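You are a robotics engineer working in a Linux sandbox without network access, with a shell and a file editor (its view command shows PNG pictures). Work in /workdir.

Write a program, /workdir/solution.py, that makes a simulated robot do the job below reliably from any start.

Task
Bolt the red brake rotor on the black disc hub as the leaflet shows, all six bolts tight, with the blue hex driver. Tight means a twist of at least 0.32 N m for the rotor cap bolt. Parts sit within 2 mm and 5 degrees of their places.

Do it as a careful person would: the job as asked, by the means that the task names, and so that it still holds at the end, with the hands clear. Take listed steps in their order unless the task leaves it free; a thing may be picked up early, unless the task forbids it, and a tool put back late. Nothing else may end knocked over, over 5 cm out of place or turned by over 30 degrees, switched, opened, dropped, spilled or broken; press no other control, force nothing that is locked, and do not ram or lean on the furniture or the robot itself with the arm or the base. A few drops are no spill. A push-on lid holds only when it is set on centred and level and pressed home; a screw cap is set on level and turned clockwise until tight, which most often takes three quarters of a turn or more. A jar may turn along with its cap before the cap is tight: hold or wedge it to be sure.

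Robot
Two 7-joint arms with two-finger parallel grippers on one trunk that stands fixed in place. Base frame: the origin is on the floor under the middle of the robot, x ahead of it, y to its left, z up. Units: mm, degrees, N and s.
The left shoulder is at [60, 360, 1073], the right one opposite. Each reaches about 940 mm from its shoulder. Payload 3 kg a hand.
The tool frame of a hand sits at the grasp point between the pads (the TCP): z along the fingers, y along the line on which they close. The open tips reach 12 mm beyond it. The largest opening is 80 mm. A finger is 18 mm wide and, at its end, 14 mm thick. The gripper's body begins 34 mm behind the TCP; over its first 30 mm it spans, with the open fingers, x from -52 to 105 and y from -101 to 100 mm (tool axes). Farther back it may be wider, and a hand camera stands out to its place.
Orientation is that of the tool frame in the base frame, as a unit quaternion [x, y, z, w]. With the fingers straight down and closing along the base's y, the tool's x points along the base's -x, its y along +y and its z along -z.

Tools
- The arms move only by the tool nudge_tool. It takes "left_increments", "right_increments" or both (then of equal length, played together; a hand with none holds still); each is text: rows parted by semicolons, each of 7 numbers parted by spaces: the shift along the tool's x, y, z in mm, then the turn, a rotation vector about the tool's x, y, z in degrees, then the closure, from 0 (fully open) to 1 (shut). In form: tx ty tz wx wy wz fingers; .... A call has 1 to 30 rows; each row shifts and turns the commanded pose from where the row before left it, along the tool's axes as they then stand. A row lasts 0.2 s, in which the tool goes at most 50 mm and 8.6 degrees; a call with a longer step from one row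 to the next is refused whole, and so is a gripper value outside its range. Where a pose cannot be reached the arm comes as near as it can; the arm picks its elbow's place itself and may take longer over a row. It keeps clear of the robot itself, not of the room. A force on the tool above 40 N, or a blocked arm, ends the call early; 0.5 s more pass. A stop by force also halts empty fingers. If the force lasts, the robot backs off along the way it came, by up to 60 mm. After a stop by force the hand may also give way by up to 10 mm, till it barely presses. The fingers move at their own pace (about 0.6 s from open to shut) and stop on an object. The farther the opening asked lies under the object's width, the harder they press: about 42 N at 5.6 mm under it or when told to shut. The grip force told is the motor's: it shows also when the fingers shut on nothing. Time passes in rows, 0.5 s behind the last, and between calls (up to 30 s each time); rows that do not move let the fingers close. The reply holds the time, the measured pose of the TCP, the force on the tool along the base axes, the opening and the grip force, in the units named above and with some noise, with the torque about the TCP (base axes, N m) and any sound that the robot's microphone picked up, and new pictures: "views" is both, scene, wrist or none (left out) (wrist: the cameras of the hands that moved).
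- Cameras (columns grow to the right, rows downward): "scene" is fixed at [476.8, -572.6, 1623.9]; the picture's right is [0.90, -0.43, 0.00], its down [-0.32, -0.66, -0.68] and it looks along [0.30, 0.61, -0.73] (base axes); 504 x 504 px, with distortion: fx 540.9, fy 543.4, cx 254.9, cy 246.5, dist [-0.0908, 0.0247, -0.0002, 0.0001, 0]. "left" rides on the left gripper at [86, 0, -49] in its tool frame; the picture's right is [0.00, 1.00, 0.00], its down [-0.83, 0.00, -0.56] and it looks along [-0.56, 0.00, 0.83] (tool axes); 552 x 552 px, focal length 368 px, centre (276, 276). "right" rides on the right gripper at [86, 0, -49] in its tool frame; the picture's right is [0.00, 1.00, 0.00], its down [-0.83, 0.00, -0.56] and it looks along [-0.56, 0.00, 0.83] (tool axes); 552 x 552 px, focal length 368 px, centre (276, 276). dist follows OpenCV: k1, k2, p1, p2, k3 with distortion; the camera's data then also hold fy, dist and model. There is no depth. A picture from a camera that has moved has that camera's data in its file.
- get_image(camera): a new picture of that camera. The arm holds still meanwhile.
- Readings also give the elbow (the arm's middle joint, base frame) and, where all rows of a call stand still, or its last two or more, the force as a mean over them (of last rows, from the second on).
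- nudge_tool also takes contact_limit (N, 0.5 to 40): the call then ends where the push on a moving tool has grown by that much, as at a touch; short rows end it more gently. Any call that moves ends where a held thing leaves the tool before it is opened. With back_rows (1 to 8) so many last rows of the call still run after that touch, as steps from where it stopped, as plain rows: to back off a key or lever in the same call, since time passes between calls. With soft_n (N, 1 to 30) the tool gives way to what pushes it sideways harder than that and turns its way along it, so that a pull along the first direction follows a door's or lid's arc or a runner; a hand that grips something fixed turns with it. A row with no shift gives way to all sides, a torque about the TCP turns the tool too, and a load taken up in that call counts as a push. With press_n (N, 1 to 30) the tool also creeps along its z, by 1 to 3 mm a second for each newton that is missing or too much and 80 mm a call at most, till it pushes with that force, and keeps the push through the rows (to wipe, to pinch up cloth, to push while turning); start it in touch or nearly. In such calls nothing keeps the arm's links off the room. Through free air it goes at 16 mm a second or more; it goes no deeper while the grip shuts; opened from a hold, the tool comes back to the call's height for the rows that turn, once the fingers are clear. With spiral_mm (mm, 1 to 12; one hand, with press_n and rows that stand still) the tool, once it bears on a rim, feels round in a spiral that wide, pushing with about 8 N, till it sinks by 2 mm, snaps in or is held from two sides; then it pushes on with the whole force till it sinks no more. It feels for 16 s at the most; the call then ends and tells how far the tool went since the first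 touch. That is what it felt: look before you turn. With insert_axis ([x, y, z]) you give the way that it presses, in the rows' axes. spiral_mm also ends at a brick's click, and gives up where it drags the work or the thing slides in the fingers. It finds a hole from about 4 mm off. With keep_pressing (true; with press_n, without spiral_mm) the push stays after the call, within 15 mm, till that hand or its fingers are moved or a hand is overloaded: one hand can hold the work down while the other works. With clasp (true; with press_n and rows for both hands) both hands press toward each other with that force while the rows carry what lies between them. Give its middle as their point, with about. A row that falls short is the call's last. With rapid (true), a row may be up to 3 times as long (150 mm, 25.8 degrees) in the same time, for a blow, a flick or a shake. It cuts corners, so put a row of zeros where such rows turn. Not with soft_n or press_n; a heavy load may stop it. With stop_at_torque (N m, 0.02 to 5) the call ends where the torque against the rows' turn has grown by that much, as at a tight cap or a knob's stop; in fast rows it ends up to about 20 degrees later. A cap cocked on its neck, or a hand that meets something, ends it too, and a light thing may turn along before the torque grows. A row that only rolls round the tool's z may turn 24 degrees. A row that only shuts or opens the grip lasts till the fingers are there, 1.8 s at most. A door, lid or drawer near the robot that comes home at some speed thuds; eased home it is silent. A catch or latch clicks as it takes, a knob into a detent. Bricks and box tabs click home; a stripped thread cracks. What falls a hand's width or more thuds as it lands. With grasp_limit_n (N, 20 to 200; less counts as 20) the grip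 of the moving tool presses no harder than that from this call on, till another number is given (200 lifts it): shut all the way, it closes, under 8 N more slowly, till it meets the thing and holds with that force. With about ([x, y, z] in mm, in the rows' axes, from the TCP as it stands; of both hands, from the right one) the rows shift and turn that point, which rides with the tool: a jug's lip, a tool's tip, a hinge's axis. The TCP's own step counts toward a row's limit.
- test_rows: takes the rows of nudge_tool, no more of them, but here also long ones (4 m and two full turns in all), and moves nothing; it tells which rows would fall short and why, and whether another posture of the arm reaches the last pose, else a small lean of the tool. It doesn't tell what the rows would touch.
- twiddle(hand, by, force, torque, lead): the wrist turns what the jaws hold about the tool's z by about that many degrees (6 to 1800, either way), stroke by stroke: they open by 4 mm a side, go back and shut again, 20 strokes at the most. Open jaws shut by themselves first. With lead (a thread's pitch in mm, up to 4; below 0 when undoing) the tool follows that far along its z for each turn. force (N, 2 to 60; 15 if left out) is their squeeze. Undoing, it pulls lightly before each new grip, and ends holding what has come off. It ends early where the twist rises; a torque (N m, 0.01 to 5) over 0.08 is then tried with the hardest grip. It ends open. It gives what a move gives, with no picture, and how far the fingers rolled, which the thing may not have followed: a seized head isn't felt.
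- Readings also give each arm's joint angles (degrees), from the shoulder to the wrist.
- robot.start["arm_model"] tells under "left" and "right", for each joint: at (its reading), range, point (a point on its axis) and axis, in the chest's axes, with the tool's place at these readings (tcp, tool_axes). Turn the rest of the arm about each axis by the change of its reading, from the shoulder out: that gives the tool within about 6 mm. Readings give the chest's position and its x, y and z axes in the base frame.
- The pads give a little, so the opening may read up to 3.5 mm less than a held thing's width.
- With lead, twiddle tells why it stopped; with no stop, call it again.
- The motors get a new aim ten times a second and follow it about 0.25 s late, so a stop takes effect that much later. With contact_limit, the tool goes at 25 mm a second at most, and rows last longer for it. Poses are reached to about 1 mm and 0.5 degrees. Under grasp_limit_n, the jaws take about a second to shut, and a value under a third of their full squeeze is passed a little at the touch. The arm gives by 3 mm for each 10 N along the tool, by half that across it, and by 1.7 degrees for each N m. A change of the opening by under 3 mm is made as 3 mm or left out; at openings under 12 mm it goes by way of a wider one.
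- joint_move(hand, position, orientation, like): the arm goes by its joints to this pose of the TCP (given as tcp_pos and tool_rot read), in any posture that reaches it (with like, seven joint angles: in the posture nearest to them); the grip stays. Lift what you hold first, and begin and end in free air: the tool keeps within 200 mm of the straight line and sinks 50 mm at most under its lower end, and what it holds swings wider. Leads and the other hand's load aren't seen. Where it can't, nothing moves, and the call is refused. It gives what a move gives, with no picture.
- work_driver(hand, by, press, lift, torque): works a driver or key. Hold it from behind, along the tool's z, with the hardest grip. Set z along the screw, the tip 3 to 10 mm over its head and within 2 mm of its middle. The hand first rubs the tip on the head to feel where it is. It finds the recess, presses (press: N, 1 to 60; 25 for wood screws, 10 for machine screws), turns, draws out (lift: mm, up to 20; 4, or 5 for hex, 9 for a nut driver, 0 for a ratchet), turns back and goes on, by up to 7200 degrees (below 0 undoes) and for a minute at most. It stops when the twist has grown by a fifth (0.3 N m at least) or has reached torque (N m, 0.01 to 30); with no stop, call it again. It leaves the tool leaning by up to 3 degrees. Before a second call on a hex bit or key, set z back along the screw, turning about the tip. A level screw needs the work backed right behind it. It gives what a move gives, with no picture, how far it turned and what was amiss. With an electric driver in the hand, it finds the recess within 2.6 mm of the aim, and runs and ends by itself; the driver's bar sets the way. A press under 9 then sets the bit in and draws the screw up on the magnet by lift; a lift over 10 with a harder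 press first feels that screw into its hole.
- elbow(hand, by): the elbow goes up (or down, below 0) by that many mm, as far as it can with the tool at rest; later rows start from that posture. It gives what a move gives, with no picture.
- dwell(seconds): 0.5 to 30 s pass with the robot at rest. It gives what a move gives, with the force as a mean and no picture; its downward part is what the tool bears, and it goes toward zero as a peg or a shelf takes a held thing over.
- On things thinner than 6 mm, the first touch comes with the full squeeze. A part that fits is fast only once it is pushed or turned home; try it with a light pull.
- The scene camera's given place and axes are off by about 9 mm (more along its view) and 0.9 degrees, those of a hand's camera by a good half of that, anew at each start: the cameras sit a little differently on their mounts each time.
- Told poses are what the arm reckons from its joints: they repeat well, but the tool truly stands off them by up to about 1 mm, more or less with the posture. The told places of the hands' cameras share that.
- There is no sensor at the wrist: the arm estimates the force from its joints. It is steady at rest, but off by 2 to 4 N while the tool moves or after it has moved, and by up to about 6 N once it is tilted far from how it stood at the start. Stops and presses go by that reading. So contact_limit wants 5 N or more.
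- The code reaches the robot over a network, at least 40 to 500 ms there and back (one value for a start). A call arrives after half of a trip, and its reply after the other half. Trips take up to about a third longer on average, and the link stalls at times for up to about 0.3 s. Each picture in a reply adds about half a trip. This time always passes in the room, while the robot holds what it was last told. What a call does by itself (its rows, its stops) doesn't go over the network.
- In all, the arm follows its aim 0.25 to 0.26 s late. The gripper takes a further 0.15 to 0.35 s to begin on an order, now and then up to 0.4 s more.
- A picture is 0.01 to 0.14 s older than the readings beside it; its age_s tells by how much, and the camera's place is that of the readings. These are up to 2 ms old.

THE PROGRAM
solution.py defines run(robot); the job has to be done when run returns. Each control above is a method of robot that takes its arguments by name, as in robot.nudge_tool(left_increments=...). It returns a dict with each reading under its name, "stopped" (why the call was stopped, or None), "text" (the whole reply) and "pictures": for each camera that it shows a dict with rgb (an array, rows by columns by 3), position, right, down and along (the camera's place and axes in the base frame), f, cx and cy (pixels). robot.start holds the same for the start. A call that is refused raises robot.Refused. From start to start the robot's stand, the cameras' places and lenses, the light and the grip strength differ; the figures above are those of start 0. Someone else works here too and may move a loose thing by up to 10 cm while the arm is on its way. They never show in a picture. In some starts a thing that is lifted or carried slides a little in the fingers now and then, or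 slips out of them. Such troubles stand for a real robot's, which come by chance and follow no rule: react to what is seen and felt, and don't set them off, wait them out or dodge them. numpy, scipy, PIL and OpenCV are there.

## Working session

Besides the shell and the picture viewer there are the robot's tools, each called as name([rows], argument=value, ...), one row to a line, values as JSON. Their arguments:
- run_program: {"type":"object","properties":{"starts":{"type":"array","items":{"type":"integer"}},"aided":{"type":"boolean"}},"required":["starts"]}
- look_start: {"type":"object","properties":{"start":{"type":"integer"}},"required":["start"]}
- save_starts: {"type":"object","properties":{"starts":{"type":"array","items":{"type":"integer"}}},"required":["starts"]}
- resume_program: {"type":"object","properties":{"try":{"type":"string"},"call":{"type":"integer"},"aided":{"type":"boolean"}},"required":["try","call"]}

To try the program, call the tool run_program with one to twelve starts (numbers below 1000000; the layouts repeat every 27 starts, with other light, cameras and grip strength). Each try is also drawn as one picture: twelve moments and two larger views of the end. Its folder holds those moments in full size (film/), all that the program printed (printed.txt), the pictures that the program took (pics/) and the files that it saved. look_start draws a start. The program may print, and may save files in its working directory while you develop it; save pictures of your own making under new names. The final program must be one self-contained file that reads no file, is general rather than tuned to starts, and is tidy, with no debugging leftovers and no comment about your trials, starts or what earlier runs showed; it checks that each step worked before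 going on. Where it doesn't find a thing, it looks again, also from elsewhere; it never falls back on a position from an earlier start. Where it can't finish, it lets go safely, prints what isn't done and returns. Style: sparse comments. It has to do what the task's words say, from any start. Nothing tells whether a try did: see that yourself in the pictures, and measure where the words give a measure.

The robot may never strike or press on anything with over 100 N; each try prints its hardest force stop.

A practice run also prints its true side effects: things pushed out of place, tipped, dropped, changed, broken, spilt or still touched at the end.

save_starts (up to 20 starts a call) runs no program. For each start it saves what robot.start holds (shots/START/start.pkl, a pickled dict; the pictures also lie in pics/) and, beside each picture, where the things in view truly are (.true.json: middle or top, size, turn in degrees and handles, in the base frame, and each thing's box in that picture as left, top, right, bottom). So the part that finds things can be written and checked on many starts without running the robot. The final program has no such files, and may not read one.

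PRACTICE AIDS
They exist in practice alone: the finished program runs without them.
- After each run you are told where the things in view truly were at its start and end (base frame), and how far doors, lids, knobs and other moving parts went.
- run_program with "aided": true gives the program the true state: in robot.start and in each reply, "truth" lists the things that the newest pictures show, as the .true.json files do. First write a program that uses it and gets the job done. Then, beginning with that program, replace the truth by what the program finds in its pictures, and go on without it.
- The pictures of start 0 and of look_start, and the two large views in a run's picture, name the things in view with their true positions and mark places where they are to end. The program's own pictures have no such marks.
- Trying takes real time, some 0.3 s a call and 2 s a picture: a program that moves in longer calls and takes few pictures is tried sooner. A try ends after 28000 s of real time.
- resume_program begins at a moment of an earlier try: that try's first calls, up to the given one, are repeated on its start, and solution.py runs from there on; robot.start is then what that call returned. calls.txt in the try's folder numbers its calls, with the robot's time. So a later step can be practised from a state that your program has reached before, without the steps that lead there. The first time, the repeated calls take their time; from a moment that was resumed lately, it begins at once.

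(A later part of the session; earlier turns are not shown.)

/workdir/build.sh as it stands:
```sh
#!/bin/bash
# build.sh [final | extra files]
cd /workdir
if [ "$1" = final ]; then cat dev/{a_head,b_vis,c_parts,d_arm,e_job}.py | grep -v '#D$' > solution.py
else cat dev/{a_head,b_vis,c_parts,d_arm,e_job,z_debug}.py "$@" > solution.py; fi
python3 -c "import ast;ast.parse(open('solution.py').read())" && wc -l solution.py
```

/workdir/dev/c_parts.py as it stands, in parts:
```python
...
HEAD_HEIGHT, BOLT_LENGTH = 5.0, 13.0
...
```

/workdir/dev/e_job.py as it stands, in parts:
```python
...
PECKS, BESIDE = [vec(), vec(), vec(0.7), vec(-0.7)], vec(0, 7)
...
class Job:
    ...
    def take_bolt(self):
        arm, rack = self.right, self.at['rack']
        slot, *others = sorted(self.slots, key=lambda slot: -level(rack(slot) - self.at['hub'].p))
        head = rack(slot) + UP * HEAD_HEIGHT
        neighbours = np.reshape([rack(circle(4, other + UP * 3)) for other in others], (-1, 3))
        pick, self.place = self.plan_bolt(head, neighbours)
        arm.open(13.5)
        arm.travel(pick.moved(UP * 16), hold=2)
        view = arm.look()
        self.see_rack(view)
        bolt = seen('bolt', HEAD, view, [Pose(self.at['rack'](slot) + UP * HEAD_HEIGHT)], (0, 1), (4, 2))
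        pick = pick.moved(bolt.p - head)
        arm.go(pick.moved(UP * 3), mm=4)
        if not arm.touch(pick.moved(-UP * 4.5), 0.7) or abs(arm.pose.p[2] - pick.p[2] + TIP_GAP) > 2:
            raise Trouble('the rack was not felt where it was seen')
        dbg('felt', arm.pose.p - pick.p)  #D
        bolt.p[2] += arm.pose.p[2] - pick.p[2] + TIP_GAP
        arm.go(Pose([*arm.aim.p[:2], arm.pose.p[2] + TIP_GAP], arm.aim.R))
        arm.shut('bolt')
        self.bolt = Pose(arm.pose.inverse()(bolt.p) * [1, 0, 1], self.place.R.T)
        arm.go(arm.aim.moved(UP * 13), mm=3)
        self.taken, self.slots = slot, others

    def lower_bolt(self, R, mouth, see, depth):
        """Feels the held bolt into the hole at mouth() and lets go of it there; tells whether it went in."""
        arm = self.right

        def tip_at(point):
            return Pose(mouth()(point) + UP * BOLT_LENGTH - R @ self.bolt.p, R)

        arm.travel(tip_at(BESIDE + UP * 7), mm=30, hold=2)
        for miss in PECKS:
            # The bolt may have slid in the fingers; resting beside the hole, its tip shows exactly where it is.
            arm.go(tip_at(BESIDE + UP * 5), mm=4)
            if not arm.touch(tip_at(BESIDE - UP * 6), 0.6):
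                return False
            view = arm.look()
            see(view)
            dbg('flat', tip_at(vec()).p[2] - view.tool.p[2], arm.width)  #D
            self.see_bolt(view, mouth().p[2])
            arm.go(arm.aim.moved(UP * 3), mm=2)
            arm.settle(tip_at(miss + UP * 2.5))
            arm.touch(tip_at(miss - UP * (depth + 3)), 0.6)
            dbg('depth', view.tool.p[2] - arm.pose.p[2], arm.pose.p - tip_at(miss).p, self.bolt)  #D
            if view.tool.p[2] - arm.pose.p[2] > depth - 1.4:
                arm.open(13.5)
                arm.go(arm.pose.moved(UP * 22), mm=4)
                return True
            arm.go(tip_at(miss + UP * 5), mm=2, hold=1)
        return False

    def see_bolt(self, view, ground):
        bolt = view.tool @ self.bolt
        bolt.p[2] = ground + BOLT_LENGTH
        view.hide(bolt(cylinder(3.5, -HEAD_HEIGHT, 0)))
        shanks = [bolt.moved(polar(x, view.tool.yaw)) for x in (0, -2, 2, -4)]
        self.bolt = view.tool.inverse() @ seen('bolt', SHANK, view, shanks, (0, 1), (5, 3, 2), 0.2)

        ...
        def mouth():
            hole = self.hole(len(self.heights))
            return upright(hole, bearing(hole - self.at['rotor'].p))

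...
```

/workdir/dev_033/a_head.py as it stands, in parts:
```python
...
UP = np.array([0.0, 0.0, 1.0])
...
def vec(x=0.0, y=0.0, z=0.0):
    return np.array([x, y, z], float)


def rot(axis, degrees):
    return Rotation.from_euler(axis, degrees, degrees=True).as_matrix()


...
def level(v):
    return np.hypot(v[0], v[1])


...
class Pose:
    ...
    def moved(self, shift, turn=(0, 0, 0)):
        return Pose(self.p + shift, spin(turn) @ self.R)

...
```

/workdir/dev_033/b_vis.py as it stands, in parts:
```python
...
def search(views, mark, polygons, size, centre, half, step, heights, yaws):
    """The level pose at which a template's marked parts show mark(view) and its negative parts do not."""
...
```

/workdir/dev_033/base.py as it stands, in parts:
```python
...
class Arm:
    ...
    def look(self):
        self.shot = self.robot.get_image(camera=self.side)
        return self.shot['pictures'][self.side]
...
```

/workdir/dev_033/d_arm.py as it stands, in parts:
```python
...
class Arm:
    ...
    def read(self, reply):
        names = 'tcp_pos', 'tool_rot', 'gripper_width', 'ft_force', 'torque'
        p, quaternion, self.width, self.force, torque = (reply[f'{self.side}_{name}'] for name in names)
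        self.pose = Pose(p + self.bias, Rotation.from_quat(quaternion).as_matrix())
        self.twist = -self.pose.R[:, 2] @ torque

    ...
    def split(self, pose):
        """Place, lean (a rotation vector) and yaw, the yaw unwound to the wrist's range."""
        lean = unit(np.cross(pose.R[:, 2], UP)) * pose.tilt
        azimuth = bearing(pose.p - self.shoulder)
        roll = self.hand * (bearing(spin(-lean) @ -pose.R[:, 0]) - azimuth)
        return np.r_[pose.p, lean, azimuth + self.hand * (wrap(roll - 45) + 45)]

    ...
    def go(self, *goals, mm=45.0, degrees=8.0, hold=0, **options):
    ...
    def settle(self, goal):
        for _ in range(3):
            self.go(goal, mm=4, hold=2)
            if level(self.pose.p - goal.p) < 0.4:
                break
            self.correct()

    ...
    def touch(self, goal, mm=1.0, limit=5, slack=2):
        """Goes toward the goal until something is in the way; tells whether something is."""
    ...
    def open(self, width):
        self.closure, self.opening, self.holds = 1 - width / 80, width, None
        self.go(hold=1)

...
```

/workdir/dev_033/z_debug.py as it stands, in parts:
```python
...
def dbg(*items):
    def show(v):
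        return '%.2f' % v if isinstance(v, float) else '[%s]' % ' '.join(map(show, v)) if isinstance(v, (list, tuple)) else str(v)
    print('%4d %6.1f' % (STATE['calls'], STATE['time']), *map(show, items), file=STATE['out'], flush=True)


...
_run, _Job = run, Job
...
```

```bash
cd /workdir; cat > dev/stop3.py <<'E'


_next = _Job.next_step
def next_step(self):
    s = _next(self)
    return None if s and s.__name__ == 'take_driver' else s
_Job.next_step = next_step
PATIENCE = 2
E
cat > dev/dep.sh <<'E'
#!/bin/bash
for d in runs/$1_start*; do echo -n "== $d"; grep -E "depth|flat|#####| plan " $d/trace.txt | sed 's/\[ */[/' | awk '{ if ($3=="depth") {x=$0; sub(/.*</,"",x); split(x,a," "); printf "%s d=%s e=%s %s x=%s y=%s | ", $1, $4, $5, $6, a[1], a[2]} else if ($3=="flat") printf "f=%s w=%s ", $4, $5; else if ($3=="plan") printf "\n  [%s %s] ", $4,$5; else printf "\n%s\n", substr($0,1,100) }'; echo; done
E
./build.sh dev/stop3.py
```

```text
1291 solution.py
```

run_program(starts=[127,132,123,121,129,133], aided=true)

```text
start 127: the program ran to its end; ended at 241 s after 143 calls; force stops 0; side effects: none; picture: runs/034_start127/film.png
truly, at the start (base frame, mm): red brake rotor middle [710.0, 140.0, 838.0], turned -70.0 degrees; rotor cap bolt middle [640.0, -130.0, 825.0], turned -90.0 degrees; rotor cap bolt middle [640.0, -158.0, 825.0], turned -90.0 degrees; rotor cap bolt middle [640.0, -186.0, 825.0], turned -90.0 degrees; rotor cap bolt middle [640.0, -214.0, 825.0], turned -90.0 degrees; rotor cap bolt middle [640.0, -242.0, 825.0], turned -90.0 degrees; rotor cap bolt middle [640.0, -270.0, 825.0], turned -90.0 degrees; blue hex driver middle [750.0, -220.0, 871.0], turned -90.0 degrees; black disc hub middle [735.0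, -30.0, 877.0], turned -90.0 degrees; rotor job board middle [690.0, -30.0, 824.0], turned -90.0 degrees
truly, at the end (base frame, mm): red brake rotor middle [735.0, -30.0, 931.0], turned -90.0 degrees; rotor cap bolt middle [640.0, -130.0, 825.0], turned -90.0 degrees; rotor cap bolt middle [640.0, -158.0, 825.0], turned -90.0 degrees; rotor cap bolt middle [640.0, -186.0, 825.0], turned -90.0 degrees; rotor cap bolt middle [717.0, -18.0, 936.0], turned -123.0 degrees; rotor cap bolt middle [755.0, -20.0, 936.0], turned 113.0 degrees; rotor cap bolt middle [734.0, -52.0, 936.0], turned 0.0 degrees; green star driver middle [680.0, 429.0, 806.0], turned -90.0 degrees
Not done: 3 of the 6 bolts are in and 0 are tight.

start 132: the program ran to its end; ended at 324 s after 166 calls; force stops 0; side effects: none; picture: runs/034_start132/film.png
truly, at the start (base frame, mm): red brake rotor middle [760.0, 190.0, 838.0], turned -70.0 degrees; rotor cap bolt middle [690.0, -80.0, 825.0], turned -90.0 degrees; rotor cap bolt middle [690.0, -108.0, 825.0], turned -90.0 degrees; rotor cap bolt middle [690.0, -136.0, 825.0], turned -90.0 degrees; rotor cap bolt middle [690.0, -164.0, 825.0], turned -90.0 degrees; rotor cap bolt middle [690.0, -192.0, 825.0], turned -90.0 degrees; rotor cap bolt middle [690.0, -220.0, 825.0], turned -90.0 degrees; blue hex driver middle [800.0, -170.0, 871.0], turned -90.0 degrees; green star driver middle [730.0, 479.0, 806.0], turned -90.0 degrees; black disc hub middle [785.0, 20.0, 877.0], turned -90.0 degrees; rotor job board middle [740.0, 20.0, 824.0], turned -90.0 degrees
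truly, at the end (base frame, mm): red brake rotor middle [660.0, 52.0, 931.0], turned -89.0 degrees; rotor cap bolt middle [690.0, -80.0, 825.0], turned -90.0 degrees; rotor cap bolt middle [690.0, -108.0, 825.0], turned -90.0 degrees; rotor cap bolt middle [690.0, -136.0, 825.0], turned -90.0 degrees; rotor cap bolt middle [641.0, 64.0, 936.0], turned -114.0 degrees; rotor cap bolt middle [679.0, 62.0, 936.0], turned 115.0 degrees
Not done: 3 of the 6 bolts are in and 0 are tight.

start 123: the program ran to its end; ended at 266 s after 160 calls; force stops 0; side effects: none; picture: runs/034_start123/film.png
truly, at the start (base frame, mm): red brake rotor middle [810.0, 140.0, 838.0], turned -70.0 degrees; rotor cap bolt middle [740.0, -130.0, 825.0], turned -90.0 degrees; rotor cap bolt middle [740.0, -158.0, 825.0], turned -90.0 degrees; rotor cap bolt middle [740.0, -186.0, 825.0], turned -90.0 degrees; rotor cap bolt middle [740.0, -214.0, 825.0], turned -90.0 degrees; rotor cap bolt middle [740.0, -242.0, 825.0], turned -90.0 degrees; rotor cap bolt middle [740.0, -270.0, 825.0], turned -90.0 degrees; blue hex driver middle [850.0, -220.0, 871.0], turned -90.0 degrees
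truly, at the end (base frame, mm): red brake rotor middle [713.0, 2.0, 931.0], turned -93.0 degrees; rotor cap bolt middle [740.0, -130.0, 825.0], turned -90.0 degrees; rotor cap bolt middle [740.0, -158.0, 825.0], turned -90.0 degrees; rotor cap bolt middle [740.0, -186.0, 825.0], turned -90.0 degrees; rotor cap bolt middle [694.0, 14.0, 936.0], turned -120.0 degrees; rotor cap bolt middle [732.0, 12.0, 936.0], turned 103.0 degrees; rotor cap bolt middle [711.0, -20.0, 936.0], turned -63.0 degrees
Not done: 3 of the 6 bolts are in and 0 are tight.

start 121: the program ran to its end; ended at 284 s after 175 calls; force stops 0; side effects: none; picture: runs/034_start121/film.png
truly, at the start (base frame, mm): red brake rotor middle [710.0, 190.0, 838.0], turned -70.0 degrees; rotor cap bolt middle [640.0, -80.0, 825.0], turned -90.0 degrees; rotor cap bolt middle [640.0, -108.0, 825.0], turned -90.0 degrees; rotor cap bolt middle [640.0, -136.0, 825.0], turned -90.0 degrees; rotor cap bolt middle [640.0, -164.0, 825.0], turned -90.0 degrees; rotor cap bolt middle [640.0, -192.0, 825.0], turned -90.0 degrees; rotor cap bolt middle [640.0, -220.0, 825.0], turned -90.0 degrees; blue hex driver middle [750.0, -170.0, 871.0], turned -90.0 degrees; rotor leaflet middle [910.0, -230.0, 933.0], turned -90.0 degrees; green star driver middle [680.0, 479.0, 806.0], turned -90.0 degrees; black disc hub middle [735.0, 20.0, 877.0], turned -90.0 degrees; rotor job board middle [690.0, 20.0, 824.0], turned -90.0 degrees
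truly, at the end (base frame, mm): red brake rotor middle [698.0, 39.0, 931.0], turned -90.0 degrees; rotor cap bolt middle [640.0, -80.0, 825.0], turned -90.0 degrees; rotor cap bolt middle [640.0, -108.0, 825.0], turned -90.0 degrees; rotor cap bolt middle [640.0, -136.0, 825.0], turned -90.0 degrees; rotor cap bolt middle [679.0, 51.0, 936.0], turned -121.0 degrees; rotor cap bolt middle [717.0, 49.0, 936.0], turned 115.0 degrees; rotor cap bolt middle [697.0, 17.0, 936.0], turned -37.0 degrees; green star driver middle [680.0, 479.0, 806.0], turned -90.0 degrees
Not done: 3 of the 6 bolts are in and 0 are tight.

start 129: the program ran to its end; ended at 297 s after 159 calls; force stops 0; side effects: none; picture: runs/034_start129/film.png
truly, at the start (base frame, mm): red brake rotor middle [760.0, 190.0, 838.0], turned -70.0 degrees; rotor cap bolt middle [690.0, -80.0, 825.0], turned -90.0 degrees; rotor cap bolt middle [690.0, -108.0, 825.0], turned -90.0 degrees; rotor cap bolt middle [690.0, -136.0, 825.0], turned -90.0 degrees; rotor cap bolt middle [690.0, -164.0, 825.0], turned -90.0 degrees; rotor cap bolt middle [690.0, -192.0, 825.0], turned -90.0 degrees; rotor cap bolt middle [690.0, -220.0, 825.0], turned -90.0 degrees; blue hex driver middle [800.0, -170.0, 871.0], turned -90.0 degrees; green star driver middle [730.0, 479.0, 806.0], turned -90.0 degrees; black disc hub middle [785.0, 20.0, 877.0], turned -90.0 degrees; rotor job board middle [740.0, 20.0, 824.0], turned -90.0 degrees
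truly, at the end (base frame, mm): red brake rotor middle [656.0, 53.0, 931.0], turned -89.0 degrees; rotor cap bolt middle [690.0, -80.0, 825.0], turned -90.0 degrees; rotor cap bolt middle [690.0, -108.0, 825.0], turned -90.0 degrees; rotor cap bolt middle [690.0, -136.0, 825.0], turned -90.0 degrees; rotor cap bolt middle [637.0, 65.0, 936.0], turned -117.0 degrees; rotor cap bolt middle [675.0, 63.0, 936.0], turned -53.0 degrees; rotor cap bolt middle [654.0, 31.0, 936.0], turned -53.0 degrees
Not done: 3 of the 6 bolts are in and 0 are tight.

start 133: the program ran to its end; ended at 353 s after 161 calls; force stops 0; side effects: none; picture: runs/034_start133/film.png
truly, at the start (base frame, mm): red brake rotor middle [810.0, 140.0, 838.0], turned -70.0 degrees; rotor cap bolt middle [740.0, -130.0, 825.0], turned -90.0 degrees; rotor cap bolt middle [740.0, -158.0, 825.0], turned -90.0 degrees; rotor cap bolt middle [740.0, -186.0, 825.0], turned -90.0 degrees; rotor cap bolt middle [740.0, -214.0, 825.0], turned -90.0 degrees; rotor cap bolt middle [740.0, -242.0, 825.0], turned -90.0 degrees; rotor cap bolt middle [740.0, -270.0, 825.0], turned -90.0 degrees; blue hex driver middle [850.0, -220.0, 871.0], turned -90.0 degrees; green star driver middle [780.0, 429.0, 806.0], turned -90.0 degrees; black disc hub middle [835.0, -30.0, 877.0], turned -90.0 degrees; rotor job board middle [790.0, -30.0, 824.0], turned -90.0 degrees
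truly, at the end (base frame, mm): red brake rotor middle [710.0, 3.0, 931.0], turned -90.0 degrees; rotor cap bolt middle [740.0, -130.0, 825.0], turned -90.0 degrees; rotor cap bolt middle [740.0, -158.0, 825.0], turned -90.0 degrees; rotor cap bolt middle [740.0, -186.0, 825.0], turned -90.0 degrees; rotor cap bolt middle [692.0, 15.0, 936.0], turned -134.0 degrees; rotor cap bolt middle [730.0, 13.0, 936.0], turned 105.0 degrees; rotor cap bolt middle [709.0, -19.0, 936.0], turned -55.0 degrees
Not done: 3 of the 6 bolts are in and 0 are tight.
```

```bash
cd /workdir; dev/dep.sh 034
```

```text
== runs/034_start121
  [0 -4.50] f=-0.75 w=7.30 104 d=2.88 e=[-0.18 -0.34 x=-4.14 y=-0.16 | 
  [0 -4.50] f=-0.75 w=6.90 130 d=2.83 e=[-0.61 -0.12 x=-3.62 y=-0.11 | 
  [0 -4.50] f=-0.64 w=7.30 156 d=-0.02 e=[0.23 -0.49 x=-3.60 y=-0.09 | f=0.06 w=6.90 168 d=3.48 e=[-0.22 0.37 x=-3.68 y=0.08 | 
== runs/034_start123
  [0 -4.50] f=-0.51 w=7.40 103 d=2.88 e=[-0.5 -0.35 x=-4.91 y=0.19 | 
  [0 -4.50] f=-0.94 w=6.90 129 d=1.71 e=[-0.38 0.15 x=-4.81 y=0.07 | 
  [0 -4.50] f=-0.93 w=6.90 153 d=3.28 e=[-0.4 1.75 x=-5.06 y=-0.13 | 
== runs/034_start127
  [0 -4.50] f=-0.89 w=6.70 88 d=2.88 e=[-0.51 -0.64 x=-4.60 y=-0.02 | 
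  [0 -4.50] f=-1.03 w=6.70 112 d=3.02 e=[0.69 0.01 x=-4.74 y=0.19 | 
  [0 -4.50] f=-0.71 w=6.70 136 d=3.37 e=[-0.01 -0.03 x=-4.33 y=-0.01 | 
== runs/034_start129
  [0 -4.50] f=-0.55 w=7.00 105 d=3.04 e=[-0.27 0.28 x=-5.71 y=0.08 | 
  [0 -4.50] f=-1.31 w=7.00 128 d=2.64 e=[0.69 -0.92 x=-4.49 y=0.08 | 
  [0 -4.50] f=-0.80 w=6.60 152 d=2.90 e=[-0.31 0.59 x=-6.83 y=-0.14 | 
== runs/034_start132
  [0 -4.50] f=-1.14 w=6.80 107 d=3.06 e=[-0.84 0.29 x=-3.88 y=0.17 | 
  [0 -4.50] f=-1.05 w=6.80 133 d=3.00 e=[1.33 -0.69 x=-4.50 y=0.19 | 
  [0 -4.50] f=-0.89 w=6.80 159 d=3.23 e=[-0.42 0.32 x=-5.38 y=-0.09 | 
== runs/034_start133
  [0 -4.50] f=-0.68 w=7.20 105 d=3.17 e=[-0.92 -0.54 x=-4.67 y=0.10 | 
  [0 -4.50] f=-1.28 w=6.80 129 d=2.49 e=[0.97 -0.64 x=-3.73 y=0.02 | 
  [0 -4.50] f=-0.57 w=6.80 154 d=1.78 e=[-0.6 0.06 x=-4.14 y=-0.08 | 
```

```bash
cd /workdir; for k in "123 141 154" "121 145 169" "132 121 134" "133 142 155"; do set -- $k; echo == $1; awk -v a=$2 -v b=$3 '$1>=a && $1<=b' runs/034_start$1/trace.txt | grep -v "TRUE\|seen rotor" | cut -c1-150; done
```

```text
== 123
 141  237.0     r go 1 <734.44 -211.82 841.30 y170.02 t0.11> e [0.1 0.  0.4] f [-0.90 0.00 2.60] tw -0.11 w 13.80 g 0.10  
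 142  238.1     r go 1 <734.44 -211.82 841.20 y170.02 t0.11> e [0.1 0.  0.3] f [-0.90 0.20 2.60] tw -0.10 w 6.90 g 25.10  
 143  238.9     r go 1 <734.44 -211.82 841.20 y170.02 t0.11> e [0.1 0.  0.3] f [-0.60 0.00 2.50] tw -0.10 w 6.90 g 24.80  
 144  240.4     r go 5 <734.74 -211.82 853.50 y170.02 t0.11> e [ 0.4  0.  -0.4] f [0.40 1.70 0.60] tw -0.24 w 6.90 g 25.00  
 144  240.4 ===== take_bolt
 145  244.2     r go 16 <686.94 11.18 959.60 y150.09 t0.23> e [ 0.95  0.64 -0.79] f [1.90 0.50 2.40] tw 0.04 w 6.90 g 24.80  
 146  244.9     r go 1 <687.04 11.28 958.20 y150.09 t0.23> e [ 1.05  0.74 -0.19] f [2.00 0.40 2.50] tw 0.02 w 6.90 g 24.80  
 147  247.6     r go 19 <687.04 11.18 954.50 y150.09 t0.23> e [0. 0. 0.] f [0.90 0.70 4.50] tw 0.01 w 6.90 g 25.20 stopped in row 10 (right hand): the
 148  249.5     r go 13 <687.04 11.18 954.50 y150.09 t0.23> e [0. 0. 0.] f [0.20 0.20 4.10] tw -0.01 w 6.90 g 25.10 stopped in row 7 (right hand): the
 149  249.5     look 34 e [ 0.05 -0.08 -0.23] [-0.02 -0.13 -0.01] bias [0.67 0.14 0.19]
 149  249.5 flat -0.93 6.90
 149  249.5 seen bolt <691.43 8.43 945.24 y0.18 t0.25> 0.60 moved [-0.22 -0.02  0.  ] tried 0
 150  250.6     r go 2 <687.07 11.34 956.79 y150.09 t0.23> e [ 0.   0.2 -0.6] f [1.30 0.80 1.30] tw -0.19 w 6.90 g 25.00  
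 151  251.9     r go 4 <689.47 16.64 956.89 y149.73 t0.32> e [-0.2   0.15  0.1 ] f [0.60 -1.20 1.20] tw -0.09 w 6.90 g 24.60  
 152  254.7     r go 15 <689.27 18.24 950.99 y149.84 t0.41> e [0. 0. 0.] f [2.20 2.10 2.00] tw 0.05 w 6.90 g 25.10 stopped in row 11 (right hand): the
 153  256.0     r go 6 <689.27 18.24 950.99 y149.84 t0.11> e [0. 0. 0.] f [1.00 -0.10 2.20] tw 0.06 w 6.90 g 24.90 stopped in row 4 (right hand): the 
 153  256.0 depth 3.28 [-0.4   1.75 -3.3 ] <-5.06 -0.13 9.05 y149.90 t0.00>
 154  257.1     r go 1 <689.47 16.54 952.19 y149.84 t0.11> e [ 0.2 -1.7  1.2] f [1.80 -0.40 0.80] tw -0.06 w 13.80 g 0.00  
== 121
 145  237.4     r go 5 <636.16 -163.23 853.13 y169.90 t0.23> e [-0.2  0.1 -0.2] f [0.60 0.50 -0.70] tw -0.03 w 7.30 g 28.00  
 145  237.4 ===== take_bolt
 146  241.2     r go 16 <672.76 45.77 961.33 y147.37 t0.49> e [-0.41 -0.94  1.12] f [0.40 -0.70 -0.60] tw 0.05 w 7.30 g 28.20  
 147  242.0     r go 1 <672.56 45.97 959.43 y147.37 t0.49> e [-0.61 -0.74  1.22] f [-0.10 -0.90 -0.50] tw 0.06 w 7.30 g 28.10  
 148  245.4     r go 19 <672.96 45.67 953.73 y147.37 t0.32> e [0. 0. 0.] f [-0.80 -0.90 1.30] tw 0.09 w 7.30 g 28.10 stopped in row 14 (right hand): t
 149  247.4     r go 12 <673.36 46.47 953.53 y147.37 t0.32> e [0. 0. 0.] f [-0.60 -1.30 1.20] tw 0.03 w 7.30 g 28.30 stopped in row 7 (right hand): th
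 150  247.4     look 34 e [ 0.   -0.11 -0.04] [ 0.03  0.05 -0.1 ] bias [ 0.37 -0.48  0.11]
 150  247.4 flat -0.64 7.30
 150  247.4 seen bolt <676.32 44.39 944.64 y-0.03 t0.37> 1.00 moved [-0.3   0.09  0.  ] tried 0
 151  248.5     r go 2 <673.27 46.42 956.31 y147.37 t0.32> e [-0.1  0.  -0.2] f [-0.30 -1.10 0.70] tw 0.01 w 7.30 g 27.70  
 152  249.9     r go 4 <676.47 52.42 955.71 y147.37 t0.36> e [-0.67  0.01 -0.26] f [-0.20 -1.80 -0.40] tw -0.00 w 7.30 g 27.80  
 153  251.1     r go 3 <676.67 52.32 955.71 y147.37 t0.16> e [-0.47 -0.09 -0.26] f [-0.40 -1.30 -0.90] tw 0.01 w 7.30 g 28.10  
 154  252.2     r go 3 <677.57 52.02 955.91 y147.23 t0.32> e [ 0.43 -0.39 -0.06] f [-0.60 -0.60 -1.50] tw 0.01 w 7.30 g 27.90  
 155  254.5     r go 15 <677.57 52.22 953.51 y147.37 t0.32> e [0. 0. 0.] f [-1.10 -0.50 0.00] tw 0.05 w 7.30 g 28.60 stopped in row 9 (right hand): th
 156  256.5     r go 11 <677.37 51.92 953.51 y147.23 t0.49> e [0. 0. 0.] f [-0.60 -0.50 -0.30] tw 0.07 w 7.30 g 27.60 stopped in row 7 (right hand): t
 156  256.5 depth -0.02 [ 0.23 -0.49  0.04] <-3.60 -0.09 8.83 y147.30 t0.00>
 157  257.9     r go 4 <677.67 51.92 958.51 y147.26 t0.32> e [ 0.53 -0.49  0.04] f [-0.20 -0.10 -1.90] tw -0.01 w 7.30 g 27.80  
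 158  258.8     r go 2 <673.37 46.42 958.41 y147.23 t0.16> e [ 0.03 -0.11 -0.06] f [0.00 0.30 -1.50] tw 0.01 w 7.30 g 27.80  
 159  262.2     r go 19 <673.37 46.82 953.61 y147.23 t0.32> e [0. 0. 0.] f [-0.30 0.30 -0.80] tw 0.06 w 6.90 g 27.90 stopped in row 14 (right hand): t
 160  264.0     r go 11 <673.37 46.82 953.61 y147.23 t0.32> e [0. 0. 0.] f [-0.20 0.40 -0.80] tw 0.05 w 6.90 g 28.00 stopped in row 6 (right hand): th
 161  264.0     look 35 e [ 0.09 -0.26  0.15] [-0.01 -0.06  0.04] bias [ 0.41 -0.61  0.18]
 161  264.0 flat 0.06 6.90
 161  264.0 seen bolt <676.56 44.61 944.99 y-0.03 t0.28> 1.00 moved [0.15 0.1  0.  ] tried 0
 162  265.1     r go 2 <673.51 46.59 956.48 y147.26 t0.32> e [ 0.1 -0.1 -0.2] f [-0.20 0.00 -1.40] tw 0.01 w 6.90 g 28.40  
 163  266.5     r go 4 <676.51 52.19 955.98 y147.26 t0.41> e [-0.52 -0.13 -0.27] f [-0.20 0.10 -1.00] tw 0.09 w 6.90 g 28.00  
 164  267.6     r go 3 <676.51 52.09 956.08 y147.23 t0.41> e [-0.52 -0.23 -0.17] f [-0.10 0.10 -0.90] tw 0.10 w 6.90 g 28.10  
 165  268.8     r go 3 <677.71 52.09 956.28 y147.26 t0.32> e [ 0.68 -0.23  0.03] f [-0.50 0.00 -0.40] tw 0.13 w 6.90 g 28.00  
 166  271.6     r go 15 <678.01 51.99 953.68 y147.26 t0.32> e [0. 0. 0.] f [-0.80 0.40 0.30] tw 0.16 w 6.90 g 27.90 stopped in row 11 (right hand): th
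 167  273.3     r go 11 <676.81 52.69 950.38 y147.26 t0.57> e [0. 0. 0.] f [-0.10 -0.60 0.30] tw 0.08 w 6.90 g 28.40 stopped in row 6 (right hand): th
 168  274.5     r go 5 <676.81 52.69 950.28 y147.26 t0.11> e [0. 0. 0.] f [-0.50 -0.70 -0.50] tw 0.06 w 6.90 g 28.20 stopped in row 3 (right hand): th
 168  274.5 depth 3.48 [-0.22  0.37 -3.47] <-3.68 0.08 8.76 y147.30 t0.00>
 169  275.6     r go 1 <676.81 52.69 950.38 y147.26 t0.11> e [0.  0.  0.1] f [-0.20 -0.80 -0.10] tw 0.04 w 13.90 g 0.00  
== 132
 121  238.1     r go 5 <683.88 -194.37 852.86 y-170.02 t0.23> e [ 0.  -0.1  0.1] f [-0.60 -1.00 -1.20] tw 0.13 w 6.80 g 44.10  
 121  238.1 ===== take_bolt
 122  244.9     r go 30 <678.28 59.73 979.16 y22.15 t0.16> e [-0.38  0.06 -0.01] f [1.00 -2.00 -1.00] tw 0.00 w 6.80 g 43.80  
 123  246.5     r go 4 <678.08 69.73 958.16 y30.02 t0.11> e [-0.37 -0.12 -0.06] f [-0.10 -1.00 -0.40] tw -0.18 w 6.80 g 44.50  
 124  247.5     r go 1 <678.08 69.53 956.46 y30.02 t0.11> e [-0.37 -0.32  0.24] f [-0.40 -1.70 -0.70] tw -0.07 w 6.80 g 44.50  
 125  250.7     r go 19 <677.88 69.73 952.76 y30.02 t0.11> e [0. 0. 0.] f [-0.60 -1.50 0.60] tw -0.15 w 6.80 g 44.40 stopped in row 12 (right hand): t
 126  252.8     r go 13 <677.88 69.83 952.76 y30.02 t0.11> e [0. 0. 0.] f [-0.80 -1.70 0.70] tw -0.15 w 6.80 g 44.50 stopped in row 6 (right hand): th
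 127  252.8     look 31 e [ 0.05  0.12 -0.19] [-0.09  0.03  0.02] bias [-0.59 -0.61  0.06]
 127  252.8 flat -1.05 6.80
 127  252.8 seen bolt <674.11 67.51 943.71 y-0.09 t0.18> 0.77 moved [ 0.08 -0.18  0.  ] tried 0
 128  254.6     r go 2 <678.01 69.79 955.16 y30.02 t0.11> e [ 0.1 -0.1 -0.5] f [0.10 -1.30 -1.00] tw -0.09 w 6.80 g 44.20  
 129  256.2     r go 4 <681.81 64.39 955.16 y30.60 t0.11> e [0.63 0.01 0.08] f [-0.10 0.20 -1.70] tw -0.01 w 6.80 g 44.30  
 130  257.6     r go 3 <680.81 64.79 955.06 y30.13 t0.11> e [-0.37  0.41 -0.02] f [0.90 -0.10 -1.90] tw 0.03 w 6.80 g 43.90  
 131  259.0     r go 3 <681.91 63.99 955.06 y30.02 t0.11> e [ 0.73 -0.39 -0.02] f [0.40 0.30 -2.70] tw 0.06 w 6.80 g 44.00  
 132  261.9     r go 15 <682.61 63.69 949.46 y30.02 t0.11> e [0. 0. 0.] f [3.60 -1.50 0.10] tw -0.04 w 6.50 g 44.30 stopped in row 11 (right hand): th
 133  263.4     r go 6 <682.51 63.69 949.56 y30.02 t0.41> e [0. 0. 0.] f [4.10 -1.40 0.20] tw -0.04 w 6.50 g 43.20 stopped in row 3 (right hand): the 
 133  263.4 depth 3.00 [ 1.33 -0.69 -3.02] <-4.50 0.19 8.87 y30.13 t0.00>
 134  264.8     r go 1 <681.11 63.69 950.66 y30.02 t0.26> e [-1.4  0.   1.1] f [0.90 -0.70 -1.30] tw -0.04 w 13.70 g 0.10  
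== 133
 142  316.1     r go 1 <735.84 -214.66 841.49 y169.90 t0.11> e [ 0.  -0.4  0.5] f [2.50 1.00 -0.60] tw -0.04 w 7.20 g 23.10  
 143  317.3     r go 1 <735.84 -214.66 841.49 y169.90 t0.11> e [ 0.  -0.4  0.5] f [2.50 1.00 -0.80] tw -0.04 w 7.20 g 23.10  
 144  319.3     r go 5 <736.04 -214.46 854.59 y169.90 t0.11> e [ 0.2 -0.2  0.6] f [0.90 2.40 -1.40] tw 0.09 w 7.20 g 22.30  
 144  319.3 ===== take_bolt
 145  323.5     r go 16 <684.54 11.44 959.89 y147.12 t0.11> e [-0.75  0.37 -0.31] f [-0.30 1.20 -0.40] tw -0.06 w 7.20 g 22.20  
 146  324.7     r go 1 <684.74 11.34 957.79 y147.12 t0.11> e [-0.55  0.27 -0.41] f [-0.30 1.20 -1.10] tw -0.05 w 6.80 g 22.80  
 147  328.1     r go 19 <684.74 11.54 954.39 y147.12 t0.11> e [0. 0. 0.] f [0.20 3.20 -1.00] tw -0.02 w 6.80 g 23.60 stopped in row 12 (right hand): t
 148  330.3     r go 13 <684.94 11.64 954.39 y147.12 t0.11> e [0. 0. 0.] f [0.20 3.20 -1.00] tw -0.03 w 6.80 g 22.90 stopped in row 6 (right hand): th
 149  330.3     look 34 e [-0.06 -0.19 -0.25] [ 0.05 -0.01 -0.06] bias [ 0.51 -0.65  0.16]
 149  330.3 flat -0.57 6.80
 149  330.3 seen bolt <688.33 9.14 945.28 y0.23 t0.12> 0.88 moved [-0.3  0.1  0. ] tried 0
 150  332.5     r go 2 <684.91 11.55 956.96 y147.12 t0.11> e [ 0.   0.  -0.3] f [-0.40 2.00 -1.10] tw -0.05 w 6.80 g 22.70  
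 151  334.3     r go 4 <689.41 15.85 956.36 y146.65 t0.11> e [-0.2  -0.84 -0.28] f [0.90 -0.40 -0.70] tw -0.08 w 6.80 g 22.90  
 152  335.9     r go 3 <689.51 16.95 956.36 y146.65 t0.11> e [-0.1   0.26 -0.28] f [1.20 0.20 -1.10] tw -0.03 w 6.80 g 23.30  
 153  338.6     r go 15 <689.01 16.75 952.26 y146.54 t0.11> e [0. 0. 0.] f [-2.00 -1.30 -1.20] tw -0.09 w 6.80 g 23.20 stopped in row 9 (right hand): 
 154  340.8     r go 7 <689.01 16.75 952.36 y146.39 t0.23> e [0. 0. 0.] f [0.40 0.00 -2.10] tw -0.10 w 6.80 g 23.30 stopped in row 6 (right hand): the
 154  340.8 depth 1.78 [-0.6   0.06 -1.78] <-4.14 -0.08 8.86 y146.83 t0.00>
 155  342.4     r go 1 <689.11 16.75 952.26 y146.90 t0.26> e [ 0.1  0.  -0.1] f [1.80 1.10 -1.40] tw -0.00 w 13.70 g 0.00  
```

```bash
cd /workdir; cat > dev/t42.py <<'E'
import sys; sys.path.insert(0,'/workdir/dev')
from off import *
for pat in sys.argv[1:]:
  rows=[]
  for d in sorted(glob.glob(f'/workdir/runs/{pat}_start*')):
    L=open(d+'/trace.txt').read().split('\n')
    for i,l in enumerate(L):
        if l[12:].startswith('depth') and float(l.split()[3])>1.2:
            e=np.array(re.search(r'\[(.*?)\]',l).group(1).split(),float)
            yaw=float(re.search(r' y(\S+) t',L[i-1]).group(1))
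            back=np.array(re.search(r' e \[(.*?)\]',L[i+1]).group(1).split(),float)
            et=rot('z',yaw).T@e
            rows.append([*et[:2],level(e),level(back),back[2]])
  a=np.array(rows); print(pat,len(a),a.mean(0),a.std(0), 'captured',(a[:,4]>.6).sum())
  print(a[a[:,4]>.6])
E
python3 dev/t42.py 033 034
```

```text
033 52 [ 0.24 -0.11  0.51  0.37 -0.01] [0.4  0.33 0.29 0.47 0.11] captured 0
[]
034 18 [ 0.33 -0.44  0.76  0.54  0.15] [0.44 0.51 0.42 0.55 0.4 ] captured 2
[[ 1.23 -1.31  1.8   1.71  1.2 ]
 [ 0.81 -1.26  1.5   1.4   1.1 ]]
```

```bash
cd /workdir; python3 - <<'E'
p='dev/e_job.py'; s=open(p).read()
a=s.index('            # The bolt may have slid'); b=s.index('                arm.open(13.5)\n                arm.go(arm.pose.moved(UP * 22)')
s=s[:a]+'''            # The camera can't tell a bolt that has slid down from one that is off sideways, so its height is felt.
            arm.go(tip_at(BESIDE + UP * 5), mm=4)
            if not arm.touch(tip_at(BESIDE - UP * 6), 0.6):
                return False
            flat = arm.pose.p[2]
            dbg('flat', tip_at(vec()).p[2] - flat, arm.width)  #D
            arm.go(arm.aim.moved(UP * 3), Pose([*tip_at(miss).p[:2], flat + 3], R), mm=2.5, hold=2)
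            view = arm.look()
            see(view)
            self.see_bolt(view, mouth().p[2] + view.tool.p[2] - flat)
            arm.settle(tip_at(miss + UP * 2))
            arm.touch(tip_at(miss - UP * (depth + 3)), 0.6)
            dbg('depth', flat - arm.pose.p[2], arm.pose.p - tip_at(miss).p, self.bolt)  #D
            if flat - arm.pose.p[2] > depth - 1.5:
'''+s[b:]
s=s.replace("def see_bolt(self, view, ground):\n        bolt = view.tool @ self.bolt\n        bolt.p[2] = ground + BOLT_LENGTH","def see_bolt(self, view, tip_height):\n        bolt = view.tool @ self.bolt\n        bolt.p[2] = tip_height + BOLT_LENGTH")
open(p,'w').write(s)
E
./build.sh dev/stop3.py
```

```text
1292 solution.py
```

run_program(starts=[127,132,123,121,129,133,126,120], aided=true)

```text
start 127: the program ran to its end; ended at 147 s after 98 calls; force stops 0; side effects: none; picture: runs/035_start127/film.png
truly, at the start (base frame, mm): red brake rotor middle [710.0, 140.0, 838.0], turned -70.0 degrees; rotor cap bolt middle [640.0, -130.0, 825.0], turned -90.0 degrees; rotor cap bolt middle [640.0, -158.0, 825.0], turned -90.0 degrees; rotor cap bolt middle [640.0, -186.0, 825.0], turned -90.0 degrees; rotor cap bolt middle [640.0, -214.0, 825.0], turned -90.0 degrees; rotor cap bolt middle [640.0, -242.0, 825.0], turned -90.0 degrees; rotor cap bolt middle [640.0, -270.0, 825.0], turned -90.0 degrees; blue hex driver middle [750.0, -220.0, 871.0], turned -90.0 degrees; black disc hub middle [735.0, -30.0, 877.0], turned -90.0 degrees; rotor job board middle [690.0, -30.0, 824.0], turned -90.0 degrees
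truly, at the end (base frame, mm): red brake rotor middle [706.0, 141.0, 841.0], turned -68.0 degrees; rotor cap bolt middle [640.0, -130.0, 825.0], turned -90.0 degrees; rotor cap bolt middle [640.0, -158.0, 825.0], turned -90.0 degrees; rotor cap bolt middle [640.0, -186.0, 825.0], turned -90.0 degrees; rotor cap bolt middle [640.0, -214.0, 825.0], turned -90.0 degrees; rotor cap bolt middle [640.0, -242.0, 825.0], turned -90.0 degrees; rotor cap bolt middle [640.0, -270.0, 825.0], turned -90.0 degrees; green star driver middle [680.0, 429.0, 806.0], turned -90.0 degrees
mount_rotor: the rotor is not in the fingers
at call 46 72.1
survey: the rotor was not found
at call 92 140.4
Not done: the rotor is not on the hub and no bolt is in.

start 132: the program ran to its end; ended at 356 s after 187 calls; force stops 0; side effects: none; picture: runs/035_start132/film.png
truly, at the start (base frame, mm): red brake rotor middle [760.0, 190.0, 838.0], turned -70.0 degrees; rotor cap bolt middle [690.0, -80.0, 825.0], turned -90.0 degrees; rotor cap bolt middle [690.0, -108.0, 825.0], turned -90.0 degrees; rotor cap bolt middle [690.0, -136.0, 825.0], turned -90.0 degrees; rotor cap bolt middle [690.0, -164.0, 825.0], turned -90.0 degrees; rotor cap bolt middle [690.0, -192.0, 825.0], turned -90.0 degrees; rotor cap bolt middle [690.0, -220.0, 825.0], turned -90.0 degrees; blue hex driver middle [800.0, -170.0, 871.0], turned -90.0 degrees; green star driver middle [730.0, 479.0, 806.0], turned -90.0 degrees; black disc hub middle [785.0, 20.0, 877.0], turned -90.0 degrees; rotor job board middle [740.0, 20.0, 824.0], turned -90.0 degrees
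truly, at the end (base frame, mm): red brake rotor middle [660.0, 53.0, 931.0], turned -88.0 degrees; rotor cap bolt middle [690.0, -80.0, 825.0], turned -90.0 degrees; rotor cap bolt middle [690.0, -108.0, 825.0], turned -90.0 degrees; rotor cap bolt middle [690.0, -136.0, 825.0], turned -90.0 degrees; rotor cap bolt middle [660.0, -27.0, 812.0], turned 168.0 degrees; rotor cap bolt middle [680.0, 63.0, 936.0], turned 111.0 degrees
start_bolt: the bolt is not in the fingers
at call 149 289.0
check_bolt: the bolt is not where it should be
at call 181 347.2
Not done: 2 of the 6 bolts are in and 0 are tight.

start 123: the program ran to its end; ended at 243 s after 149 calls; force stops 0; side effects: none; picture: runs/035_start123/film.png
truly, at the start (base frame, mm): red brake rotor middle [810.0, 140.0, 838.0], turned -70.0 degrees; rotor cap bolt middle [740.0, -130.0, 825.0], turned -90.0 degrees; rotor cap bolt middle [740.0, -158.0, 825.0], turned -90.0 degrees; rotor cap bolt middle [740.0, -186.0, 825.0], turned -90.0 degrees; rotor cap bolt middle [740.0, -214.0, 825.0], turned -90.0 degrees; rotor cap bolt middle [740.0, -242.0, 825.0], turned -90.0 degrees; rotor cap bolt middle [740.0, -270.0, 825.0], turned -90.0 degrees; blue hex driver middle [850.0, -220.0, 871.0], turned -90.0 degrees
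truly, at the end (base frame, mm): red brake rotor middle [710.0, 4.0, 931.0], turned -89.0 degrees; rotor cap bolt middle [740.0, -130.0, 825.0], turned -90.0 degrees; rotor cap bolt middle [740.0, -158.0, 825.0], turned -90.0 degrees; rotor cap bolt middle [740.0, -186.0, 825.0], turned -90.0 degrees; rotor cap bolt middle [740.0, -214.0, 825.0], turned -90.0 degrees; rotor cap bolt middle [740.0, -242.0, 825.0], turned -90.0 degrees; rotor cap bolt middle [708.0, -12.0, 938.0], turned -162.0 degrees
start_bolt: the bolt is not in the fingers
at call 111 186.5
check_bolt: the bolt is not where it should be
at call 143 237.5
Not done: 0 of the 6 bolts are in and 0 are tight.

start 121: the program ran to its end; ended at 273 s after 163 calls; force stops 0; side effects: none; picture: runs/035_start121/film.png
truly, at the start (base frame, mm): red brake rotor middle [710.0, 190.0, 838.0], turned -70.0 degrees; rotor cap bolt middle [640.0, -80.0, 825.0], turned -90.0 degrees; rotor cap bolt middle [640.0, -108.0, 825.0], turned -90.0 degrees; rotor cap bolt middle [640.0, -136.0, 825.0], turned -90.0 degrees; rotor cap bolt middle [640.0, -164.0, 825.0], turned -90.0 degrees; rotor cap bolt middle [640.0, -192.0, 825.0], turned -90.0 degrees; rotor cap bolt middle [640.0, -220.0, 825.0], turned -90.0 degrees; blue hex driver middle [750.0, -170.0, 871.0], turned -90.0 degrees; rotor leaflet middle [910.0, -230.0, 933.0], turned -90.0 degrees; green star driver middle [680.0, 479.0, 806.0], turned -90.0 degrees; black disc hub middle [735.0, 20.0, 877.0], turned -90.0 degrees; rotor job board middle [690.0, 20.0, 824.0], turned -90.0 degrees
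truly, at the end (base frame, mm): red brake rotor middle [702.0, 41.0, 931.0], turned -91.0 degrees; rotor cap bolt middle [640.0, -80.0, 825.0], turned -90.0 degrees; rotor cap bolt middle [640.0, -108.0, 825.0], turned -90.0 degrees; rotor cap bolt middle [640.0, -136.0, 825.0], turned -90.0 degrees; rotor cap bolt middle [683.0, 53.0, 936.0], turned -119.0 degrees; rotor cap bolt middle [721.0, 50.0, 936.0], turned 110.0 degrees; rotor cap bolt middle [700.0, 19.0, 936.0], turned -63.0 degrees; green star driver middle [680.0, 479.0, 806.0], turned -90.0 degrees
Not done: 3 of the 6 bolts are in and 0 are tight.

start 129: the program ran to its end; ended at 369 s after 195 calls; force stops 0; side effects: none; picture: runs/035_start129/film.png
truly, at the start (base frame, mm): red brake rotor middle [760.0, 190.0, 838.0], turned -70.0 degrees; rotor cap bolt middle [690.0, -80.0, 825.0], turned -90.0 degrees; rotor cap bolt middle [690.0, -108.0, 825.0], turned -90.0 degrees; rotor cap bolt middle [690.0, -136.0, 825.0], turned -90.0 degrees; rotor cap bolt middle [690.0, -164.0, 825.0], turned -90.0 degrees; rotor cap bolt middle [690.0, -192.0, 825.0], turned -90.0 degrees; rotor cap bolt middle [690.0, -220.0, 825.0], turned -90.0 degrees; blue hex driver middle [800.0, -170.0, 871.0], turned -90.0 degrees; green star driver middle [730.0, 479.0, 806.0], turned -90.0 degrees; black disc hub middle [785.0, 20.0, 877.0], turned -90.0 degrees; rotor job board middle [740.0, 20.0, 824.0], turned -90.0 degrees
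truly, at the end (base frame, mm): red brake rotor middle [661.0, 53.0, 931.0], turned -92.0 degrees; rotor cap bolt middle [690.0, -80.0, 825.0], turned -90.0 degrees; rotor cap bolt middle [690.0, -108.0, 825.0], turned -90.0 degrees; rotor cap bolt middle [690.0, -136.0, 825.0], turned -90.0 degrees; rotor cap bolt middle [642.0, 65.0, 936.0], turned -121.0 degrees; rotor cap bolt middle [680.0, 63.0, 936.0], turned 73.0 degrees; rotor cap bolt middle [659.0, 31.0, 936.0], turned -61.0 degrees
check_bolt: the rotor is not where it should be
at call 136 256.7
Not done: 3 of the 6 bolts are in and 0 are tight.

start 133: the program ran to its end; ended at 378 s after 173 calls; force stops 0; side effects: none; picture: runs/035_start133/film.png
truly, at the start (base frame, mm): red brake rotor middle [810.0, 140.0, 838.0], turned -70.0 degrees; rotor cap bolt middle [740.0, -130.0, 825.0], turned -90.0 degrees; rotor cap bolt middle [740.0, -158.0, 825.0], turned -90.0 degrees; rotor cap bolt middle [740.0, -186.0, 825.0], turned -90.0 degrees; rotor cap bolt middle [740.0, -214.0, 825.0], turned -90.0 degrees; rotor cap bolt middle [740.0, -242.0, 825.0], turned -90.0 degrees; rotor cap bolt middle [740.0, -270.0, 825.0], turned -90.0 degrees; blue hex driver middle [850.0, -220.0, 871.0], turned -90.0 degrees; green star driver middle [780.0, 429.0, 806.0], turned -90.0 degrees; black disc hub middle [835.0, -30.0, 877.0], turned -90.0 degrees; rotor job board middle [790.0, -30.0, 824.0], turned -90.0 degrees
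truly, at the end (base frame, mm): red brake rotor middle [707.0, 1.0, 931.0], turned -89.0 degrees; rotor cap bolt middle [740.0, -130.0, 825.0], turned -90.0 degrees; rotor cap bolt middle [740.0, -158.0, 825.0], turned -90.0 degrees; rotor cap bolt middle [740.0, -186.0, 825.0], turned -90.0 degrees; rotor cap bolt middle [689.0, 13.0, 936.0], turned -121.0 degrees; rotor cap bolt middle [727.0, 11.0, 936.0], turned 108.0 degrees; rotor cap bolt middle [706.0, -21.0, 936.0], turned -11.0 degrees
Not done: 3 of the 6 bolts are in and 0 are tight.

start 126: the program ran to its end; ended at 284 s after 162 calls; force stops 0; side effects: none; picture: runs/035_start126/film.png
truly, at the start (base frame, mm): red brake rotor middle [710.0, 190.0, 838.0], turned -70.0 degrees; rotor cap bolt middle [640.0, -80.0, 825.0], turned -90.0 degrees; rotor cap bolt middle [640.0, -108.0, 825.0], turned -90.0 degrees; rotor cap bolt middle [640.0, -136.0, 825.0], turned -90.0 degrees; rotor cap bolt middle [640.0, -164.0, 825.0], turned -90.0 degrees; rotor cap bolt middle [640.0, -192.0, 825.0], turned -90.0 degrees; rotor cap bolt middle [640.0, -220.0, 825.0], turned -90.0 degrees; blue hex driver middle [750.0, -170.0, 871.0], turned -90.0 degrees; black disc hub middle [735.0, 20.0, 877.0], turned -90.0 degrees; rotor job board middle [690.0, 20.0, 824.0], turned -90.0 degrees; rotor leaflet middle [910.0, -230.0, 933.0], turned -90.0 degrees; green star driver middle [680.0, 479.0, 806.0], turned -90.0 degrees
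truly, at the end (base frame, mm): red brake rotor middle [698.0, 40.0, 931.0], turned -90.0 degrees; rotor cap bolt middle [640.0, -80.0, 825.0], turned -90.0 degrees; rotor cap bolt middle [640.0, -108.0, 825.0], turned -90.0 degrees; rotor cap bolt middle [640.0, -136.0, 825.0], turned -90.0 degrees; rotor cap bolt middle [680.0, 52.0, 936.0], turned -121.0 degrees; rotor cap bolt middle [718.0, 50.0, 936.0], turned 112.0 degrees; rotor cap bolt middle [697.0, 18.0, 936.0], turned -53.0 degrees
Not done: 3 of the 6 bolts are in and 0 are tight.

start 120: the program ran to its end; ended at 272 s after 145 calls; force stops 0; side effects: none; picture: runs/035_start120/film.png
truly, at the start (base frame, mm): red brake rotor middle [660.0, 190.0, 838.0], turned -70.0 degrees; rotor cap bolt middle [590.0, -80.0, 825.0], turned -90.0 degrees; rotor cap bolt middle [590.0, -108.0, 825.0], turned -90.0 degrees; rotor cap bolt middle [590.0, -136.0, 825.0], turned -90.0 degrees; rotor cap bolt middle [590.0, -164.0, 825.0], turned -90.0 degrees; rotor cap bolt middle [590.0, -192.0, 825.0], turned -90.0 degrees; rotor cap bolt middle [590.0, -220.0, 825.0], turned -90.0 degrees; black disc hub middle [685.0, 20.0, 877.0], turned -90.0 degrees; blue hex driver middle [700.0, -170.0, 871.0], turned -90.0 degrees; rotor job board middle [640.0, 20.0, 824.0], turned -90.0 degrees; green star driver middle [630.0, 479.0, 806.0], turned -90.0 degrees; rotor leaflet middle [860.0, -230.0, 933.0], turned -90.0 degrees
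truly, at the end (base frame, mm): red brake rotor middle [685.0, 20.0, 931.0], turned -90.0 degrees; rotor cap bolt middle [590.0, -80.0, 825.0], turned -90.0 degrees; rotor cap bolt middle [590.0, -108.0, 825.0], turned -90.0 degrees; rotor cap bolt middle [590.0, -136.0, 825.0], turned -90.0 degrees; rotor cap bolt middle [667.0, 32.0, 936.0], turned -123.0 degrees; rotor cap bolt middle [705.0, 30.0, 936.0], turned 114.0 degrees; rotor cap bolt middle [684.0, -2.0, 936.0], turned -65.0 degrees; blue hex driver middle [700.0, -170.0, 871.0], turned -90.0 degrees
Not done: 3 of the 6 bolts are in and 0 are tight.
```

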